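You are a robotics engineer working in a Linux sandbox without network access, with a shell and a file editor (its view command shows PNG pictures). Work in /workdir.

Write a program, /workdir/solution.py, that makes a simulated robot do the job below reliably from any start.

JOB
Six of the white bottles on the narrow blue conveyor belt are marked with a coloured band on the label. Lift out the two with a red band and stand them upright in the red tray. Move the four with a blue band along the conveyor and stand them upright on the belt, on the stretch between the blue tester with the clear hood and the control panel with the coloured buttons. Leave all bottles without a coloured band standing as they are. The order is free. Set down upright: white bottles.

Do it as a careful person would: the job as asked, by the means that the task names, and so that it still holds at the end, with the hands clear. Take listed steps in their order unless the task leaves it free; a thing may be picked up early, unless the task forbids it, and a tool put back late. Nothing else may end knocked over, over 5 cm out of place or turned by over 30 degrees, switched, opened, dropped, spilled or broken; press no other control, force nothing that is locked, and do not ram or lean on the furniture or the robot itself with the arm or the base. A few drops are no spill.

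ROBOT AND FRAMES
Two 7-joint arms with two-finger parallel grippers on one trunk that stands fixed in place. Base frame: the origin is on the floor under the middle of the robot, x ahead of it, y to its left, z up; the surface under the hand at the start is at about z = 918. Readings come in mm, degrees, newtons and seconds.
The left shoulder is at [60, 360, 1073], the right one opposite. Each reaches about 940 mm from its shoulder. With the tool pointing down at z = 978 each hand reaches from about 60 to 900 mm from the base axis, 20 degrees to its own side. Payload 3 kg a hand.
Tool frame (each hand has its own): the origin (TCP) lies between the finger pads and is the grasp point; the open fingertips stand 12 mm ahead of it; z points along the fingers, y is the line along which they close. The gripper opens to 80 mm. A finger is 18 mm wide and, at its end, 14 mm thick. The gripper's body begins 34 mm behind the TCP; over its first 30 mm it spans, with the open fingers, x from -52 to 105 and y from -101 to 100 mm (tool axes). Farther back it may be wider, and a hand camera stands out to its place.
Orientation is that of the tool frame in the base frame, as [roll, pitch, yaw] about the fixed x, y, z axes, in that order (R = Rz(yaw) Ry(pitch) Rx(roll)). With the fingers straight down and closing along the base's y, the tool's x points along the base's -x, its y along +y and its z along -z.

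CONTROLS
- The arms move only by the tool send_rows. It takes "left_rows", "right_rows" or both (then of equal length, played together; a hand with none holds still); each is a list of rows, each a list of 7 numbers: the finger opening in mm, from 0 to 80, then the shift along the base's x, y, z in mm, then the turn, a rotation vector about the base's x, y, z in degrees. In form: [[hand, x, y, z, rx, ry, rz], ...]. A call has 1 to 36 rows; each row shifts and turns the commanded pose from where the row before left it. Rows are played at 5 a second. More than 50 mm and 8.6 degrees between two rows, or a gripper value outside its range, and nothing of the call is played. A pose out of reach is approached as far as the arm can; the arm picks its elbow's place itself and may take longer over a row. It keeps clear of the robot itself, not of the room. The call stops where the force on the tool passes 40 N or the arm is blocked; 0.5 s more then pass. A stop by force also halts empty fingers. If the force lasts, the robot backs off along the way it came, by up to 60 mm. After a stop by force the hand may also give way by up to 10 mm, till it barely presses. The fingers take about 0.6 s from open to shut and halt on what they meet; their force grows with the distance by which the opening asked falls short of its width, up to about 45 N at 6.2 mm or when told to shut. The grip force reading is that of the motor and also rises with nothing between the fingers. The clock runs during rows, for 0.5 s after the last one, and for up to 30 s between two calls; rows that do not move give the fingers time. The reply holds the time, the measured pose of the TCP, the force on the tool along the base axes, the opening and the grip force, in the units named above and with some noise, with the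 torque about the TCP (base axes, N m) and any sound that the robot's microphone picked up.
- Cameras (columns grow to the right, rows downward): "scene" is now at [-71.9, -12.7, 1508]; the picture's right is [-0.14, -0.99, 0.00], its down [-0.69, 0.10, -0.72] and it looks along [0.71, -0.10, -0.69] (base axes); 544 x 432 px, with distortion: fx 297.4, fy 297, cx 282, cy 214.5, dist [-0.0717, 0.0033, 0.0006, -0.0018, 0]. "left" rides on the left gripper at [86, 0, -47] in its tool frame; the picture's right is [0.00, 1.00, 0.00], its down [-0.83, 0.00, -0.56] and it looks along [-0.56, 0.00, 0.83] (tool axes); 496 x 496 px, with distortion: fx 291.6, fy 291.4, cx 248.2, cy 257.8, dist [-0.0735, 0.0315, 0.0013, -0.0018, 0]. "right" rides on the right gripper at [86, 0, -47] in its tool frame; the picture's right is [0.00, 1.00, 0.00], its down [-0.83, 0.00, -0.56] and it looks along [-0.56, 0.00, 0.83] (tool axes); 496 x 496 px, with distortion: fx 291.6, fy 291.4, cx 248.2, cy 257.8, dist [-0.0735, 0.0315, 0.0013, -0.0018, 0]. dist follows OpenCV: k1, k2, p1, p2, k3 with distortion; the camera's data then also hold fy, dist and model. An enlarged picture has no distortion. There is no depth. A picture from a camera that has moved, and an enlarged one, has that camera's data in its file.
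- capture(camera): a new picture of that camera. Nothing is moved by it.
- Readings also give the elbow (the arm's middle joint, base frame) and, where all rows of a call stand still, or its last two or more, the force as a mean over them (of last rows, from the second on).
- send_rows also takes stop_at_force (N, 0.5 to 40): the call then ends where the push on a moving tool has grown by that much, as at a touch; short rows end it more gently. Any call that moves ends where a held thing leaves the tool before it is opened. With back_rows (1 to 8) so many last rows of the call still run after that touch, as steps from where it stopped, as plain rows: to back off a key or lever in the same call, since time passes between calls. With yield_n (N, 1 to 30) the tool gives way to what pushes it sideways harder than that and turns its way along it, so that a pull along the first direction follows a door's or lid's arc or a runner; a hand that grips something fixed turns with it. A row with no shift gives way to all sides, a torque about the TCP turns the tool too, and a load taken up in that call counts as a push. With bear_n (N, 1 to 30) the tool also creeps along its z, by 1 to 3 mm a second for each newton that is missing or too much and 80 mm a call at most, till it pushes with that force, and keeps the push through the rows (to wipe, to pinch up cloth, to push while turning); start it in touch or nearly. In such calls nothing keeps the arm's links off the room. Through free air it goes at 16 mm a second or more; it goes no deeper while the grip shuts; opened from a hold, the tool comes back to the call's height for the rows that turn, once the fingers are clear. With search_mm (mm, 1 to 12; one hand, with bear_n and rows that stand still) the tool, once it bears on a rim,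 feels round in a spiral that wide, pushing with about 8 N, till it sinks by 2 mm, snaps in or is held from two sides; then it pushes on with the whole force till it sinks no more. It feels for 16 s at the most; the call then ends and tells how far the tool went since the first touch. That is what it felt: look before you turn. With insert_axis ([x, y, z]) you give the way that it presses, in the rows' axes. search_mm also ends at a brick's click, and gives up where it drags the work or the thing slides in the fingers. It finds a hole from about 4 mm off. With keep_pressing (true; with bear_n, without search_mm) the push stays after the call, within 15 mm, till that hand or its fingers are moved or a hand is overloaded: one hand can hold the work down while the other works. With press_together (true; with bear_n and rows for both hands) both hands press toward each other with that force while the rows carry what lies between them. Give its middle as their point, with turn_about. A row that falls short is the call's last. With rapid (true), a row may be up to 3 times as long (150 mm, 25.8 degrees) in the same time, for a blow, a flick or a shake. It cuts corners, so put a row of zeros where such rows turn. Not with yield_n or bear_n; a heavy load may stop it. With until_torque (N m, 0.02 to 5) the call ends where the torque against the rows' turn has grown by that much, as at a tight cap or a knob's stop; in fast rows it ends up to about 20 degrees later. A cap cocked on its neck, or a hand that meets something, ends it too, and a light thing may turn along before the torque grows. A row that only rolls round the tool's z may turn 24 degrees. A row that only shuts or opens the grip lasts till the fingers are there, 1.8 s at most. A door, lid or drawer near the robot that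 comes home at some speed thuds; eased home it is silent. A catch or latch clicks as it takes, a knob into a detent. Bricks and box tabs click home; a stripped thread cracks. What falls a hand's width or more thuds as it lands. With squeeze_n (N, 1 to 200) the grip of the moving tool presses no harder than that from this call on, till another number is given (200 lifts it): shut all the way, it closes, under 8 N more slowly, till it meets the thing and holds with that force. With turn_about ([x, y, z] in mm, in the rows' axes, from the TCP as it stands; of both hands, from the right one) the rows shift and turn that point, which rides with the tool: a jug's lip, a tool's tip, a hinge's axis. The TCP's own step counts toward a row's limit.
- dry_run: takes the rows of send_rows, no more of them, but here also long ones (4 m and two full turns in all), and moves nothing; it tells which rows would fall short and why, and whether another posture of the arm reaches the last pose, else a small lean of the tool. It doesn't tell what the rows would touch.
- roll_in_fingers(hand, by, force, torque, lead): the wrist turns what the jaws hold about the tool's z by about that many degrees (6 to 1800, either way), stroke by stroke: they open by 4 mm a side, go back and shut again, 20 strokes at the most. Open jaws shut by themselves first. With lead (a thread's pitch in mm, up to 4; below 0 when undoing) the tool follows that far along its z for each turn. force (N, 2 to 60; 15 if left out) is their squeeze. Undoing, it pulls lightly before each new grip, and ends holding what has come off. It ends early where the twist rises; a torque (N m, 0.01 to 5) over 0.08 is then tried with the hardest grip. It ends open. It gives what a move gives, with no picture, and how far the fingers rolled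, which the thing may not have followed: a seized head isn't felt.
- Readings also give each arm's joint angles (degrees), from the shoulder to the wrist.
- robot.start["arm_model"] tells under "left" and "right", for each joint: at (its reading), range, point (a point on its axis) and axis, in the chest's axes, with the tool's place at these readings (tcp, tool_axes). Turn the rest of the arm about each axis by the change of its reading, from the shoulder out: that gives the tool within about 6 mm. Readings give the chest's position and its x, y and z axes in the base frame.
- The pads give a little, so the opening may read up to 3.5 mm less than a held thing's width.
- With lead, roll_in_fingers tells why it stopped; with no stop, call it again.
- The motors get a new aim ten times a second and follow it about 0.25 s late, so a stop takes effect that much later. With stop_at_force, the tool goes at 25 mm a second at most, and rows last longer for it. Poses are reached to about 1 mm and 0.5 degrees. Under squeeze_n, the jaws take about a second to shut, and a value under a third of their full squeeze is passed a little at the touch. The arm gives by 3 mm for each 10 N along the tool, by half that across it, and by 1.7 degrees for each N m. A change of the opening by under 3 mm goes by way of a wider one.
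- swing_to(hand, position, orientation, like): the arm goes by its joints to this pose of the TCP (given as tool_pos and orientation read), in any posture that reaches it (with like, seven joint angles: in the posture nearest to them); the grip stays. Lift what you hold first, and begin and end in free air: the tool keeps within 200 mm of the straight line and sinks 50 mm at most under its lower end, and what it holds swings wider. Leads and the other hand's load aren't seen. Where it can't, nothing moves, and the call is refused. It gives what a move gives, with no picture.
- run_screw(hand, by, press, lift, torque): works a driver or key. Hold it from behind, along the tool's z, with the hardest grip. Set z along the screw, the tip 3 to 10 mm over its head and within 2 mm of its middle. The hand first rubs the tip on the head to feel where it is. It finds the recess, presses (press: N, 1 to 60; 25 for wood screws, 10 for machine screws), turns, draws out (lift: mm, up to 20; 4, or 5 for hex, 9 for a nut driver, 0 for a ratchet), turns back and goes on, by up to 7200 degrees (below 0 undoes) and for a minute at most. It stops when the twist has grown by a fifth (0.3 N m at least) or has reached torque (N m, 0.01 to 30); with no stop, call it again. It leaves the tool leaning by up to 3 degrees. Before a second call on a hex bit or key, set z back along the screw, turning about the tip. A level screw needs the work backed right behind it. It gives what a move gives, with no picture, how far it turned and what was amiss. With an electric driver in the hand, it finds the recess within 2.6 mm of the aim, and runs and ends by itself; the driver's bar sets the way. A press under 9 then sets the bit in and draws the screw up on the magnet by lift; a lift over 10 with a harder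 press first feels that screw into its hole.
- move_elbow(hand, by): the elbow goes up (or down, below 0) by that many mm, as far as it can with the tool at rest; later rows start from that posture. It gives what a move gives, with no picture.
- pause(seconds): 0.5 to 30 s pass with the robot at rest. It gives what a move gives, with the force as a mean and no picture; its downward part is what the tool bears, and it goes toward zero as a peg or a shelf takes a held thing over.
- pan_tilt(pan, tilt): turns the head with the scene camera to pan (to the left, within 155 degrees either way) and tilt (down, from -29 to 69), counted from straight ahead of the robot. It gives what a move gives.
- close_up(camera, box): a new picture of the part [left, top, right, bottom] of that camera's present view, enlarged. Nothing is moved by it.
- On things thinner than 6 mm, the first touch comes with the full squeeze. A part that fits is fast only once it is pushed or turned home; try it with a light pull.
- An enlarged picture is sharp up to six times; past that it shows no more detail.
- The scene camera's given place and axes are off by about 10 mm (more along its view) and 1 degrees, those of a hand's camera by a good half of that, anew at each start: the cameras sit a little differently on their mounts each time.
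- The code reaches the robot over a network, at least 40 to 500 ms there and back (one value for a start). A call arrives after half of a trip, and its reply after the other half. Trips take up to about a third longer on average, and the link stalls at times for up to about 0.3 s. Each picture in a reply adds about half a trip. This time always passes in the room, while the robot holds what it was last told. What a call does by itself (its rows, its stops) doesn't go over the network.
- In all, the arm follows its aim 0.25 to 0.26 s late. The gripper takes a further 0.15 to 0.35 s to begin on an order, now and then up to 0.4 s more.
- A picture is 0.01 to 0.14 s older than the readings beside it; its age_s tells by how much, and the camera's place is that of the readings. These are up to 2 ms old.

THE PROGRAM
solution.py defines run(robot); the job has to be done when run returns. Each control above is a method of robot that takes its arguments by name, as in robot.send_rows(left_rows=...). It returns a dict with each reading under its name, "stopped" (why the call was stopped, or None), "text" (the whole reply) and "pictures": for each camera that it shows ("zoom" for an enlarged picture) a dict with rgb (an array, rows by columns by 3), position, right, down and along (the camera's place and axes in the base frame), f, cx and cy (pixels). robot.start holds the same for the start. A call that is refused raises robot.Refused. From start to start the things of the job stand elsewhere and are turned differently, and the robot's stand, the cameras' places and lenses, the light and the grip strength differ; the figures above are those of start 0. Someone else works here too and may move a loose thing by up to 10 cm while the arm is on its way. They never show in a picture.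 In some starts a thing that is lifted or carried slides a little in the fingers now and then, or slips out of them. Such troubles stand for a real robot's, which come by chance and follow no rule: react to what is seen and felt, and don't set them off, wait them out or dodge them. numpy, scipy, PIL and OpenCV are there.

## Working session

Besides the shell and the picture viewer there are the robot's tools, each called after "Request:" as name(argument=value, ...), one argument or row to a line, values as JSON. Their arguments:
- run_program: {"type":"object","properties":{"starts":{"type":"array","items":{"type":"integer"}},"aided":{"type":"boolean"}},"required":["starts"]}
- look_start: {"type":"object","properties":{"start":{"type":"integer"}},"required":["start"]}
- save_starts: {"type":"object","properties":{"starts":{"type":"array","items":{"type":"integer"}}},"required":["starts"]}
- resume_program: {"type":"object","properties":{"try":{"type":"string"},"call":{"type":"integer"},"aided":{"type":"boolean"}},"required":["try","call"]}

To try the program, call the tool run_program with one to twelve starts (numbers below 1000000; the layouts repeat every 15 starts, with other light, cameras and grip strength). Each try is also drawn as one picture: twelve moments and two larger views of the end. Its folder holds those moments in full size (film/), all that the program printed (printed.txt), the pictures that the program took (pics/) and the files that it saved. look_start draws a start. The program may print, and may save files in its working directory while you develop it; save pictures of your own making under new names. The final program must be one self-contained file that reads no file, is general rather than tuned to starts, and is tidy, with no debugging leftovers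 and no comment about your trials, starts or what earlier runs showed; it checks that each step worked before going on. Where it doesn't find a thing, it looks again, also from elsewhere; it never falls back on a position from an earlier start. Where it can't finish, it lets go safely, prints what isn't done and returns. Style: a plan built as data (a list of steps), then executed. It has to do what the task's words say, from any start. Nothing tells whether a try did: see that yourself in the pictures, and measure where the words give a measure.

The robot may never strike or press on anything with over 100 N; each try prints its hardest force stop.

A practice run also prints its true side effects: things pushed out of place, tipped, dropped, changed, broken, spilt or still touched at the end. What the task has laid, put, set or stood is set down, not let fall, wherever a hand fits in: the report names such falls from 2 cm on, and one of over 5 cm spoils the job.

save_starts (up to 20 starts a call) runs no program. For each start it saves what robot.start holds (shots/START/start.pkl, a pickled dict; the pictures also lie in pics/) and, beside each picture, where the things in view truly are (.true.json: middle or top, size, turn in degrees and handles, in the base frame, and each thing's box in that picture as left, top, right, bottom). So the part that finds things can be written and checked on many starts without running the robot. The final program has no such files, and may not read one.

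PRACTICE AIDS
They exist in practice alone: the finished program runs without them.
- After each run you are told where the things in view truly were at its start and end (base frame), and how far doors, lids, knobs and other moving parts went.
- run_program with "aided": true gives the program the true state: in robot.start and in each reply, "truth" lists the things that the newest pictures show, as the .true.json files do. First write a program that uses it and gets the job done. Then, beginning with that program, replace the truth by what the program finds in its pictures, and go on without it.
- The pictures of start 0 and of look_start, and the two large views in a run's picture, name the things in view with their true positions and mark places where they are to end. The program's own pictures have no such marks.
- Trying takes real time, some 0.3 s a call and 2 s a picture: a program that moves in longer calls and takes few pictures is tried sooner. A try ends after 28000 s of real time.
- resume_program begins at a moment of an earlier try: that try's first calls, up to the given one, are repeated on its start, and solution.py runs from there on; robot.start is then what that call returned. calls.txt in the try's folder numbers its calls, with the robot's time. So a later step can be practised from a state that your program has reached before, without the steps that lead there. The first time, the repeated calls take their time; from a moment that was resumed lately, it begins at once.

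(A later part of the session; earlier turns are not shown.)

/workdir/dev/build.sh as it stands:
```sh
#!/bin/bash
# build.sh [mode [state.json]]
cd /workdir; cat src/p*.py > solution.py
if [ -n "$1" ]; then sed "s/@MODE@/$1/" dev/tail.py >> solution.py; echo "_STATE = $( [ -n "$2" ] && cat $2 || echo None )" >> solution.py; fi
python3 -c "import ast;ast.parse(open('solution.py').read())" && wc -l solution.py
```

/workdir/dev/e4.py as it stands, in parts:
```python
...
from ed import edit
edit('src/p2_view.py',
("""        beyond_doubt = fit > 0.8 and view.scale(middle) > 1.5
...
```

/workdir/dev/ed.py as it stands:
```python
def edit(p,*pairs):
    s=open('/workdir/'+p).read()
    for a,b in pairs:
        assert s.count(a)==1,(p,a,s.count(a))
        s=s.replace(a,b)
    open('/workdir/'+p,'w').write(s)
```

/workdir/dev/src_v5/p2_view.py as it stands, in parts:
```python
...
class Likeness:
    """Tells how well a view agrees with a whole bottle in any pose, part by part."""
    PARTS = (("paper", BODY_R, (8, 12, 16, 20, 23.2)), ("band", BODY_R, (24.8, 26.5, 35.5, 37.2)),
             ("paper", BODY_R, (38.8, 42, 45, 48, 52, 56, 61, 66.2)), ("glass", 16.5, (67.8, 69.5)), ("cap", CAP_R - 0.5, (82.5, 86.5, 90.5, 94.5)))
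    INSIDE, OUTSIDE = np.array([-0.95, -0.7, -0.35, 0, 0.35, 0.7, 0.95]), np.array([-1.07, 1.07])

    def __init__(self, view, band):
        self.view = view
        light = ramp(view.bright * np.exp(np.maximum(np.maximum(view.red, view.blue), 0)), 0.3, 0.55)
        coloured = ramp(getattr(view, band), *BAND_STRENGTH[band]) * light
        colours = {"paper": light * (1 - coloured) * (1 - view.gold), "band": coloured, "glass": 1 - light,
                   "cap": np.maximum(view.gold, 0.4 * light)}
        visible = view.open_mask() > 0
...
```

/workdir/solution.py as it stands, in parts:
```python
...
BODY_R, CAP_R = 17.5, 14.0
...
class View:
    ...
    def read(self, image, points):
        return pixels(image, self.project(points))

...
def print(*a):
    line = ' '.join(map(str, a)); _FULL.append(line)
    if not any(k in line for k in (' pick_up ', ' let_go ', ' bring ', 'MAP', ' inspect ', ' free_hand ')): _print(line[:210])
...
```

Request:
run_program(
  starts=[98,99,102,103,104,105],
  aided=true,
)

```text
start 98: the program ran to its end; ended at 755 s after 382 calls; force stops 0; side effects: none; picture: runs/027_start98/film.png
truly, at the start (base frame, mm): reject bottle middle [770.0, 278.0, 966.0], turned 90.0 degrees; red reject tray top [437.0, 98.0, 921.0], turned -13.0 degrees; reject bottle middle [709.0, 29.0, 964.0], turned 97.0 degrees; sample bottle middle [831.0, 125.0, 964.0], turned 111.0 degrees; belt's infeed stretch top [770.0, -230.0, 920.0], turned 0.0 degrees; sample bottle middle [770.0, 143.0, 966.0], turned -90.0 degrees; sample bottle middle [770.0, 233.0, 966.0], turned 180.0 degrees; sample bottle middle [770.0, 368.0, 966.0], turned 0.0 degrees; gold cap middle [546.0, 421.0, 1011.0], turned -89.0 degrees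; gold cap middle [604.0, 418.0, 1011.0], turned -96.0 degrees; white bottle middle [546.0, 421.0, 968.0], turned -89.0 degrees; gold cap middle [665.0, 418.0, 1011.0], turned -113.0 degrees; white bottle middle [604.0, 418.0, 968.0], turned -96.0 degrees; gold cap middle [547.0, 501.0, 1011.0], turned -103.0 degrees; gold cap middle [605.0, 502.0, 1011.0], turned -70.0 degrees; white bottle middle [665.0, 418.0, 968.0], turned -113.0 degrees
truly, at the end (base frame, mm): reject bottle middle [479.0, 89.0, 968.0], turned 90.0 degrees; red reject tray top [437.0, 98.0, 921.0], turned -13.0 degrees; reject bottle middle [397.0, 108.0, 968.0], turned 98.0 degrees; sample bottle middle [770.0, -263.0, 966.0], turned 101.0 degrees; belt's infeed stretch top [770.0, -230.0, 920.0], turned 0.0 degrees; sample bottle middle [770.0, -336.0, 966.0], turned 123.0 degrees; sample bottle middle [772.0, -192.0, 966.0], turned -143.0 degrees; sample bottle middle [771.0, -118.0, 966.0], turned 45.0 degrees; gold cap middle [546.0, 578.0, 1011.0], turned -87.0 degrees; gold cap middle [547.0, 501.0, 1011.0], turned -103.0 degrees; gold cap middle [546.0, 421.0, 1011.0], turned -89.0 degrees; stop button middle [557.0, -530.0, 982.0], slid to -0.0 (shut 0.0, open 4.0); jog button middle [557.0, -595.0, 982.0], slid to -0.0 (shut 0.0, open 4.0); start button middle [557.0, -465.0, 982.0], slid to -0.0 (shut 0.0, open 4.0); white bottle middle [546.0, 578.0, 968.0], turned -87.0 degrees; white bottle middle [547.0, 501.0, 968.0], turned -103.0 degrees
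truly, parts that move: stop button slides from 0 (shut) to 4 (open) mm: -0 at the start, -0 to -0 on the way, -0 at the end; jog button slides from 0 (shut) to 4 (open) mm: -0 at the start, -0 to -0 on the way, -0 at the end; start button slides from 0 (shut) to 4 (open) mm: -0 at the start, -0 to -0 on the way, -0 at the end; test button slides from 0 (shut) to 4 (open) mm: -0 at the start, -0 to -0 on the way, -0 at the end; tester hood turns from 0 (shut) to 95 (open) degrees: -0 at the start, -0 to -0 on the way, -0 at the end; speed dial turns from 0 (shut) to 90 (open) degrees: 45 at the start, 45 to 45 on the way, 45 at the end; stop gate turns from 0 (shut) to 90 (open) degrees: 0 at the start, 0 to 0 on the way, 0 at the end; direction switch turns from 0 (shut) to 90 (open) degrees: 0 at the start, 0 to 0 on the way, 0 at the end
      #93 HANG slide/off/tilt [6.3, 3.0, -0.5, 0.5, -0.5] shares [0.93, 0.71, 0.96, 0.84, 0.51] at [716.0, -112.0, 1021.0]
      #96 HANG slide/off/tilt [6.3, 3.5, -0.0, 1.0, -0.5] shares [0.88, 0.74, 0.97, 0.78, 0.53] at [735.0, -217.0, 1023.0]
  #98 TEST DROP blue@[735.2, -216.6] [ 735. -224. 1022.]
bring: test drop
  #102 t=211.7 search blue
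  #106 t=221.4 find_fallen blue [704.0, -274.0, 936.0]
  #110 t=228.7 stand_up fallen blue mid=[705.1, -272.8, 935.5] head=-124 up=0.00
  #114 t=233.4 move_fallen fallen blue mid=[705.1, -272.8, 935.5] head=-124 up=0.00 right@[701.7, -276.0, 1013.2] w=48.3 grip(right cost=10.2 raises=False) way to pose([610.0, -260.0, 949.5] yaw=-80 lean=0)
  #123 t=257.9 find_fallen blue [611.0, -262.0, 948.0]
  #131 t=270.5 move_fallen fallen blue mid=[612.2, -264.1, 935.5] head=102 up=0.00 right@[601.3, -220.1, 1011.6] w=41.9 grip(right cost=1.9 raises=True) way to pose([600.0, -220.0, 1022.0] yaw=105 lean=50)
  #181 TEST DROP blue@[754.2, 63.7] [ 737.   47. 1022.]
bring: test drop
  #185 t=370.3 search blue
  #187 t=372.8 find_fallen blue [688.0, 12.0, 936.0]
  #192 t=387.0 stand_up fallen blue mid=[689.6, 13.7, 935.5] head=-141 up=0.00
  #197 t=401.3 move_fallen fallen blue mid=[689.6, 13.7, 935.5] head=-141 up=0.00 left@[652.3, -14.4, 1011.5] w=41.9 grip(left cost=2.7 raises=True) way to pose([370.0, -110.0, 1022.0] yaw=-147 lean=50)
END 382

start 99: the program ran to its end; ended at 573 s after 335 calls; force stops 0; side effects: none; picture: runs/027_start99/film.png
truly, at the start (base frame, mm): reject bottle middle [770.0, 228.0, 966.0], turned 90.0 degrees; red reject tray top [443.0, -228.0, 921.0], turned 54.0 degrees; reject bottle middle [713.0, 62.0, 964.0], turned -20.0 degrees; sample bottle middle [819.0, -12.0, 964.0], turned -175.0 degrees; belt's infeed stretch top [770.0, -280.0, 920.0], turned 0.0 degrees; sample bottle middle [770.0, 93.0, 966.0], turned -90.0 degrees; sample bottle middle [770.0, 183.0, 966.0], turned 180.0 degrees; sample bottle middle [770.0, 318.0, 966.0], turned 0.0 degrees; gold cap middle [546.0, 371.0, 1011.0], turned -89.0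 degrees; gold cap middle [604.0, 368.0, 1011.0], turned -96.0 degrees; white bottle middle [546.0, 371.0, 968.0], turned -89.0 degrees; gold cap middle [665.0, 368.0, 1011.0], turned -113.0 degrees; white bottle middle [604.0, 368.0, 968.0], turned -96.0 degrees; gold cap middle [547.0, 451.0, 1011.0], turned -103.0 degrees; gold cap middle [605.0, 452.0, 1011.0], turned -70.0 degrees; white bottle middle [665.0, 368.0, 968.0], turned -113.0 degrees
truly, at the end (base frame, mm): reject bottle middle [464.0, -196.0, 968.0], turned -133.0 degrees; red reject tray top [443.0, -228.0, 921.0], turned 54.0 degrees; reject bottle middle [416.0, -263.0, 968.0], turned -20.0 degrees; sample bottle middle [770.0, -384.0, 966.0], turned 147.0 degrees; belt's infeed stretch top [770.0, -280.0, 920.0], turned 0.0 degrees; sample bottle middle [772.0, -313.0, 966.0], turned -90.0 degrees; sample bottle middle [770.0, -242.0, 966.0], turned -174.0 degrees; sample bottle middle [770.0, -168.0, 966.0], turned 60.0 degrees; gold cap middle [546.0, 528.0, 1011.0], turned -87.0 degrees; gold cap middle [547.0, 451.0, 1011.0], turned -103.0 degrees; start button middle [557.0, -515.0, 982.0], slid to -0.0 (shut 0.0, open 4.0); stop button middle [557.0, -580.0, 982.0], slid to -0.0 (shut 0.0, open 4.0); white bottle middle [546.0, 528.0, 968.0], turned -87.0 degrees; gold cap middle [604.0, 532.0, 1011.0], turned -112.0 degrees; gold cap middle [546.0, 371.0, 1011.0], turned -89.0 degrees; jog button middle [557.0, -645.0, 982.0], slid to -0.0 (shut 0.0, open 4.0)
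truly, parts that move: start button slides from 0 (shut) to 4 (open) mm: -0 at the start, -0 to -0 on the way, -0 at the end; stop button slides from 0 (shut) to 4 (open) mm: -0 at the start, -0 to -0 on the way, -0 at the end; jog button slides from 0 (shut) to 4 (open) mm: -0 at the start, -0 to -0 on the way, -0 at the end; test button slides from 0 (shut) to 4 (open) mm: -0 at the start, -0 to -0 on the way, -0 at the end; speed dial turns from 0 (shut) to 90 (open) degrees: 45 at the start, 45 to 45 on the way, 45 at the end; stop gate turns from 0 (shut) to 90 (open) degrees: 0 at the start, 0 to 0 on the way, 0 at the end; direction switch turns from 0 (shut) to 90 (open) degrees: 0 at the start, 0 to 0 on the way, 0 at the end; counter reset button slides from 0 (shut) to 4 (open) mm: -0 at the start, -0 to -0 on the way, -0 at the end
  #160 TEST DROP blue@[634.0, 99.7] [ 640.   77. 1020.]
bring: test drop
  #164 t=285.9 search blue
  #201 TEST DROP red@[770.1, 227.5] [ 737.  207. 1022.]
bring: test drop
  #205 t=357.1 search red
  #207 t=360.6 find_fallen red [670.0, 225.0, 936.0]
  #211 t=366.7 stand_up fallen red mid=[671.8, 224.7, 935.5] head=-176 up=0.00
  #215 t=370.2 move_fallen fallen red mid=[671.8, 224.7, 935.5] head=-176 up=0.00 left@[670.5, 224.0, 1011.0] w=48.9 grip(left cost=10.1 raises=False) way to pose([580.0, 160.0, 949.5] yaw=69 lean=0)
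  #224 t=390.8 find_fallen red [580.0, 162.0, 947.0]
  #232 t=405.4 move_fallen fallen red mid=[580.3, 161.5, 935.5] head=-111 up=0.00 left@[564.8, 117.7, 1012.1] w=41.9 grip(left cost=1.9 raises=True) way to pose([560.0, 120.0, 1022.0] yaw=-116 lean=50)
      #239 HANG slide/off/tilt [4.5, 6.0, 0.0, 2.1, 0.5] shares [0.99, 0.91, 1.0, 0.65, 0.57] at [560.0, 119.0, 1022.0]
END 335

start 102: the program ran to its end; ended at 558 s after 308 calls; force stops 0; side effects: none; picture: runs/027_start102/film.png
truly, at the start (base frame, mm): reject bottle middle [770.0, 228.0, 966.0], turned 90.0 degrees; red reject tray top [412.0, -238.0, 921.0], turned -134.0 degrees; reject bottle middle [770.0, 48.0, 966.0], turned 0.0 degrees; sample bottle middle [711.0, 34.0, 964.0], turned -62.0 degrees; belt's infeed stretch top [770.0, -280.0, 920.0], turned 0.0 degrees; sample bottle middle [770.0, 93.0, 966.0], turned -90.0 degrees; sample bottle middle [770.0, 183.0, 966.0], turned 180.0 degrees; sample bottle middle [770.0, 318.0, 966.0], turned 0.0 degrees; gold cap middle [604.0, 368.0, 1011.0], turned -96.0 degrees; gold cap middle [546.0, 371.0, 1011.0], turned -89.0 degrees; gold cap middle [665.0, 368.0, 1011.0], turned -113.0 degrees; gold cap middle [605.0, 452.0, 1011.0], turned -70.0 degrees; gold cap middle [547.0, 451.0, 1011.0], turned -103.0 degrees; white bottle middle [604.0, 368.0, 968.0], turned -96.0 degrees; white bottle middle [546.0, 371.0, 968.0], turned -89.0 degrees; gold cap middle [666.0, 450.0, 1011.0], turned -90.0 degrees
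truly, at the end (base frame, mm): reject bottle middle [438.0, -208.0, 968.0], turned 93.0 degrees; red reject tray top [412.0, -238.0, 921.0], turned -134.0 degrees; reject bottle middle [377.0, -269.0, 968.0], turned 0.0 degrees; sample bottle middle [771.0, -384.0, 966.0], turned -49.0 degrees; belt's infeed stretch top [770.0, -280.0, 920.0], turned 0.0 degrees; sample bottle middle [771.0, -312.0, 966.0], turned -105.0 degrees; sample bottle middle [770.0, -236.0, 966.0], turned 165.0 degrees; sample bottle middle [770.0, -161.0, 966.0], turned 30.0 degrees; gold cap middle [546.0, 528.0, 1011.0], turned -87.0 degrees; gold cap middle [547.0, 451.0, 1011.0], turned -103.0 degrees; start button middle [557.0, -515.0, 982.0], slid to -0.0 (shut 0.0, open 4.0); stop button middle [557.0, -580.0, 982.0], slid to -0.0 (shut 0.0, open 4.0); white bottle middle [546.0, 528.0, 968.0], turned -87.0 degrees; gold cap middle [546.0, 371.0, 1011.0], turned -89.0 degrees; gold cap middle [604.0, 532.0, 1011.0], turned -112.0 degrees; gold cap middle [377.0, -269.0, 1011.0], turned 0.0 degrees
truly, parts that move: start button slides from 0 (shut) to 4 (open) mm: -0 at the start, -0 to -0 on the way, -0 at the end; stop button slides from 0 (shut) to 4 (open) mm: -0 at the start, -0 to -0 on the way, -0 at the end; jog button slides from 0 (shut) to 4 (open) mm: -0 at the start, -0 to -0 on the way, -0 at the end; speed dial turns from 0 (shut) to 90 (open) degrees: 45 at the start, 45 to 45 on the way, 45 at the end; stop gate turns from 0 (shut) to 90 (open) degrees: 0 at the start, 0 to 0 on the way, 0 at the end; direction switch turns from 0 (shut) to 90 (open) degrees: 0 at the start, 0 to 0 on the way, 0 at the end; test button slides from 0 (shut) to 4 (open) mm: -0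 at the start, -0 to -0 on the way, -0 at the end; tester hood turns from 0 (shut) to 95 (open) degrees: -0 at the start, -0 to -0 on the way, -0 at the end
  #43 TEST DROP blue@[711.7, 33.4] [ 675.    3. 1020.]
bring: test drop
  #47 t=110.9 search blue
      #64 HANG slide/off/tilt [6.5, 5.5, -2.0, 2.1, -0.9] shares [0.89, 0.65, 0.96, 0.78, 0.58] at [736.0, -260.0, 1023.0]
  #214 TEST DROP red@[769.9, 228.8] [ 705.  205. 1022.]
bring: test drop
  #218 t=410.4 search red
END 308

start 103: the program ran to its end; ended at 508 s after 320 calls; force stops 0; side effects: none; picture: runs/027_start103/film.png
truly, at the start (base frame, mm): reject bottle middle [770.0, 228.0, 966.0], turned 90.0 degrees; red reject tray top [362.0, 76.0, 921.0], turned 159.0 degrees; reject bottle middle [764.0, -6.0, 966.0], turned 131.0 degrees; sample bottle middle [700.0, 37.0, 964.0], turned -80.0 degrees; belt's infeed stretch top [770.0, -280.0, 920.0], turned 0.0 degrees; sample bottle middle [781.0, 68.0, 966.0], turned -110.0 degrees; sample bottle middle [770.0, 183.0, 966.0], turned 180.0 degrees; sample bottle middle [770.0, 318.0, 966.0], turned 0.0 degrees; gold cap middle [604.0, 368.0, 1011.0], turned -96.0 degrees; gold cap middle [546.0, 371.0, 1011.0], turned -89.0 degrees; gold cap middle [665.0, 368.0, 1011.0], turned -113.0 degrees; gold cap middle [605.0, 452.0, 1011.0], turned -70.0 degrees; gold cap middle [547.0, 451.0, 1011.0], turned -103.0 degrees; gold cap middle [666.0, 450.0, 1011.0], turned -90.0 degrees; white bottle middle [604.0, 368.0, 968.0], turned -96.0 degrees; white bottle middle [546.0, 371.0, 968.0], turned -89.0 degrees
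truly, at the end (base frame, mm): reject bottle middle [404.0, 63.0, 968.0], turned 90.0 degrees; red reject tray top [362.0, 76.0, 921.0], turned 159.0 degrees; reject bottle middle [324.0, 93.0, 968.0], turned 63.0 degrees; sample bottle middle [769.0, -384.0, 966.0], turned -80.0 degrees; belt's infeed stretch top [770.0, -280.0, 920.0], turned 0.0 degrees; sample bottle middle [768.0, -313.0, 966.0], turned -170.0 degrees; sample bottle middle [770.0, -241.0, 966.0], turned -179.0 degrees; sample bottle middle [770.0, -170.0, 966.0], turned 38.0 degrees; gold cap middle [546.0, 528.0, 1011.0], turned -87.0 degrees; gold cap middle [547.0, 451.0, 1011.0], turned -103.0 degrees; start button middle [557.0, -515.0, 982.0], slid to -0.0 (shut 0.0, open 4.0); stop button middle [557.0, -580.0, 982.0], slid to -0.0 (shut 0.0, open 4.0); white bottle middle [546.0, 528.0, 968.0], turned -87.0 degrees; gold cap middle [604.0, 532.0, 1011.0], turned -112.0 degrees; gold cap middle [546.0, 371.0, 1011.0], turned -89.0 degrees; jog button middle [557.0, -645.0, 982.0], slid to -0.0 (shut 0.0, open 4.0)
truly, parts that move: start button slides from 0 (shut) to 4 (open) mm: -0 at the start, -0 to -0 on the way, -0 at the end; stop button slides from 0 (shut) to 4 (open) mm: -0 at the start, -0 to -0 on the way, -0 at the end; jog button slides from 0 (shut) to 4 (open) mm: -0 at the start, -0 to -0 on the way, -0 at the end; test button slides from 0 (shut) to 4 (open) mm: -0 at the start, -0 to -0 on the way, -0 at the end; speed dial turns from 0 (shut) to 90 (open) degrees: 45 at the start, 45 to 45 on the way, 45 at the end; stop gate turns from 0 (shut) to 90 (open) degrees: 0 at the start, 0 to 0 on the way, 0 at the end; direction switch turns from 0 (shut) to 90 (open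) degrees: 0 at the start, 0 to 0 on the way, 0 at the end; inspection lamp switch turns from 0 (shut) to 90 (open) degrees: 0 at the start, 0 to 0 on the way, 0 at the end
  #70 TEST DROP red@[765.3, -5.9] [ 699.  -45. 1022.]
bring: test drop
  #74 t=124.5 search red
  #76 t=126.7 find_fallen red [660.0, -42.0, 936.0]
  #80 t=132.6 stand_up fallen red mid=[661.9, -41.7, 935.5] head=180 up=0.00
      #81 left hand would fall short: row 20 (row 20: the arm would meet the other arm; short by 0.0 mm and 5.0 degrees; another posture of the arm reaches the last pose)
  #86 t=146.3 move_fallen fallen red mid=[661.9, -41.7, 935.5] head=180 up=0.00 right@[616.6, -38.0, 1011.9] w=42.3 grip(right cost=9.7 raises=True) way to pose([580.0, -90.0, 1022.0] yaw=117 lean=50)
  #145 TEST DROP blue@[735.0, -209.6] [ 754. -277. 1022.]
bring: test drop
  #149 t=255.1 search blue
      #205 HANG slide/off/tilt [14.0, 1.5, 0.5, -0.0, 0.1] shares [0.92, 0.69, 0.94, 0.94, 0.55] at [720.0, -119.0, 1022.0]
END 320

start 104: the program ran to its end; ended at 552 s after 289 calls; force stops 0; side effects: none; picture: runs/027_start104/film.png
truly, at the start (base frame, mm): reject bottle middle [770.0, 228.0, 966.0], turned 90.0 degrees; red reject tray top [396.0, -17.0, 921.0], turned -29.0 degrees; reject bottle middle [770.0, 48.0, 966.0], turned 0.0 degrees; sample bottle middle [712.0, -22.0, 964.0], turned 126.0 degrees; belt's infeed stretch top [770.0, -280.0, 920.0], turned 0.0 degrees; sample bottle middle [770.0, 93.0, 966.0], turned -90.0 degrees; sample bottle middle [770.0, 183.0, 966.0], turned 180.0 degrees; sample bottle middle [770.0, 318.0, 966.0], turned 0.0 degrees; gold cap middle [546.0, 371.0, 1011.0], turned -89.0 degrees; gold cap middle [604.0, 368.0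, 1011.0], turned -96.0 degrees; gold cap middle [665.0, 368.0, 1011.0], turned -113.0 degrees; white bottle middle [546.0, 371.0, 968.0], turned -89.0 degrees; white bottle middle [604.0, 368.0, 968.0], turned -96.0 degrees; gold cap middle [547.0, 451.0, 1011.0], turned -103.0 degrees; gold cap middle [605.0, 452.0, 1011.0], turned -70.0 degrees; white bottle middle [665.0, 368.0, 968.0], turned -113.0 degrees
truly, at the end (base frame, mm): reject bottle middle [360.0, 2.0, 968.0], turned 90.0 degrees; reject bottle middle [444.0, -51.0, 968.0], turned -3.0 degrees; sample bottle middle [770.0, -389.0, 966.0], turned 127.0 degrees; belt's infeed stretch top [770.0, -280.0, 920.0], turned 0.0 degrees; sample bottle middle [771.0, -312.0, 966.0], turned -74.0 degrees; sample bottle middle [770.0, -241.0, 966.0], turned 165.0 degrees; sample bottle middle [771.0, -170.0, 966.0], turned 15.0 degrees; gold cap middle [546.0, 528.0, 1011.0], turned -87.0 degrees; gold cap middle [547.0, 451.0, 1011.0], turned -103.0 degrees; start button middle [557.0, -515.0, 982.0], slid to -0.0 (shut 0.0, open 4.0); stop button middle [557.0, -580.0, 982.0], slid to -0.0 (shut 0.0, open 4.0); white bottle middle [546.0, 528.0, 968.0], turned -87.0 degrees; gold cap middle [604.0, 532.0, 1011.0], turned -112.0 degrees; gold cap middle [546.0, 371.0, 1011.0], turned -89.0 degrees; jog button middle [557.0, -645.0, 982.0], slid to -0.0 (shut 0.0, open 4.0); white bottle middle [547.0, 451.0, 968.0], turned -103.0 degrees
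truly, parts that move: start button slides from 0 (shut) to 4 (open) mm: -0 at the start, -0 to -0 on the way, -0 at the end; stop button slides from 0 (shut) to 4 (open) mm: -0 at the start, -0 to -0 on the way, -0 at the end; jog button slides from 0 (shut) to 4 (open) mm: -0 at the start, -0 to -0 on the way, -0 at the end; test button slides from 0 (shut) to 4 (open) mm: -0 at the start, -0 to -0 on the way, -0 at the end; speed dial turns from 0 (shut) to 90 (open) degrees: 45 at the start, 45 to 45 on the way, 45 at the end; stop gate turns from 0 (shut) to 90 (open) degrees: 0 at the start, 0 to 0 on the way, 0 at the end; direction switch turns from 0 (shut) to 90 (open) degrees: 0 at the start, 0 to 0 on the way, 0 at the end; tester hood turns from 0 (shut) to 95 (open) degrees: -0 at the start, -0 to -0 on the way, -0 at the end
      #73 HANG slide/off/tilt [16.0, 1.0, 0.5, 0.5, 0.0] shares [0.92, 0.68, 0.97, 0.94, 0.61] at [702.0, -36.0, 1021.0]
  #94 TEST DROP red@[479.0, -68.5] [ 444.  -51. 1055.]
bring: test drop
  #98 t=202.6 search red
END 289

start 105: the program ran to its end; ended at 479 s after 269 calls; force stops 0; side effects: none; picture: runs/027_start105/film.png
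truly, at the start (base frame, mm): reject bottle middle [720.0, 178.0, 966.0], turned 90.0 degrees; red reject tray top [249.0, -150.0, 921.0], turned -96.0 degrees; reject bottle middle [714.0, -106.0, 966.0], turned 177.0 degrees; sample bottle middle [723.0, -27.0, 966.0], turned 120.0 degrees; belt's infeed stretch top [720.0, -330.0, 920.0], turned 0.0 degrees; sample bottle middle [720.0, 43.0, 966.0], turned -90.0 degrees; sample bottle middle [720.0, 133.0, 966.0], turned 180.0 degrees; sample bottle middle [720.0, 268.0, 966.0], turned 0.0 degrees; gold cap middle [554.0, 318.0, 1011.0], turned -96.0 degrees; gold cap middle [496.0, 321.0, 1011.0], turned -89.0 degrees; gold cap middle [615.0, 318.0, 1011.0], turned -113.0 degrees; gold cap middle [722.0, 222.0, 1009.0], turned -63.0 degrees; gold cap middle [720.0, 178.0, 1009.0], turned 90.0 degrees; white bottle middle [554.0, 318.0, 968.0], turned -96.0 degrees; gold cap middle [720.0, 268.0, 1009.0], turned 0.0 degrees; gold cap middle [555.0, 402.0, 1011.0], turned -70.0 degrees
truly, at the end (base frame, mm): reject bottle middle [249.0, -108.0, 968.0], turned 83.0 degrees; red reject tray top [249.0, -150.0, 921.0], turned -97.0 degrees; reject bottle middle [242.0, -191.0, 968.0], turned 177.0 degrees; sample bottle middle [721.0, -437.0, 966.0], turned 121.0 degrees; belt's infeed stretch top [720.0, -330.0, 920.0], turned 0.0 degrees; sample bottle middle [721.0, -365.0, 966.0], turned -105.0 degrees; sample bottle middle [721.0, -292.0, 966.0], turned -158.0 degrees; sample bottle middle [720.0, -220.0, 966.0], turned 38.0 degrees; gold cap middle [496.0, 478.0, 1011.0], turned -87.0 degrees; start button middle [507.0, -565.0, 982.0], slid to -0.0 (shut 0.0, open 4.0); gold cap middle [497.0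, 401.0, 1011.0], turned -103.0 degrees; stop button middle [507.0, -630.0, 982.0], slid to -0.0 (shut 0.0, open 4.0); gold cap middle [554.0, 482.0, 1011.0], turned -112.0 degrees; white bottle middle [496.0, 478.0, 968.0], turned -87.0 degrees; jog button middle [507.0, -695.0, 982.0], slid to -0.0 (shut 0.0, open 4.0); gold cap middle [555.0, 402.0, 1011.0], turned -70.0 degrees
truly, parts that move: start button slides from 0 (shut) to 4 (open) mm: -0 at the start, -0 to -0 on the way, -0 at the end; stop button slides from 0 (shut) to 4 (open) mm: -0 at the start, -0 to -0 on the way, -0 at the end; jog button slides from 0 (shut) to 4 (open) mm: -0 at the start, -0 to -0 on the way, -0 at the end; test button slides from 0 (shut) to 4 (open) mm: -0 at the start, -0 to -0 on the way, -0 at the end; tester hood turns from 0 (shut) to 95 (open) degrees: -0 at the start, -0 to -0 on the way, -0 at the end; speed dial turns from 0 (shut) to 90 (open) degrees: 45 at the start, 45 to 45 on the way, 45 at the end; stop gate turns from 0 (shut) to 90 (open) degrees: 0 at the start, 0 to 0 on the way, 0 at the end; direction switch turns from 0 (shut) to 90 (open) degrees: 0 at the start, 0 to 0 on the way, 0 at the end
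END 269
```

```bash
cd /workdir && dev/build.sh && python3 - <<'E'
import ast,re,collections
s=open('solution.py').read(); t=ast.parse(s)
names=set()
for n in ast.walk(t):
    if isinstance(n,(ast.FunctionDef,ast.ClassDef)): names.add(n.name)
    if isinstance(n,ast.Name) and isinstance(n.ctx,ast.Store): names.add(n.id)
    if isinstance(n,ast.Attribute) and isinstance(n.ctx,ast.Store): names.add(n.attr)
    if isinstance(n,ast.alias): names.add(n.asname or n.name)
    if isinstance(n,ast.arg): names.add(n.arg)
for n in sorted(names):
    if len(re.findall(r'\b'+re.escape(n)+r'\b',s))<2: print('once',n)
print(max(map(len,s.splitlines())), [i+1 for i,l in enumerate(s.splitlines()) if len(l)>130])
print(re.findall(r'.*(?:open\(|truth|pickle|print\().*',s))
E
python3 -m pyflakes solution.py 2>&1 | head
```

```text
1660 solution.py
once __call__
148 [255]
['        print(f"{name}: {trouble}")', '            print(f"not done: {placed} of {wanted} bottles with a {band} band were set in place, and that is not confirmed")']
python3.13: No module named pyflakes
```

```bash
cd /workdir && python3 - <<'E'
import sys; sys.path.insert(0,'dev')
from ed import edit
edit('src/p2_view.py',('''(38.8, 42, 45, 48, 52, 56, 61, 66.2)), ("glass", 16.5, (67.8, 69.5)), ("cap", CAP_R - 0.5, (82.5, 86.5, 90.5, 94.5)))''','''(38.8, 42, 45, 48, 52, 56, 61, 66.2)), ("glass", 16.5, (67.8, 69.5)),
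             ("cap", CAP_R - 0.5, (82.5, 86.5, 90.5, 94.5)))'''))
E
dev/build.sh && md5sum solution.py
```

```text
1661 solution.py
85bf86b9ede42dcb3cfec5b65722e7e2  solution.py
```

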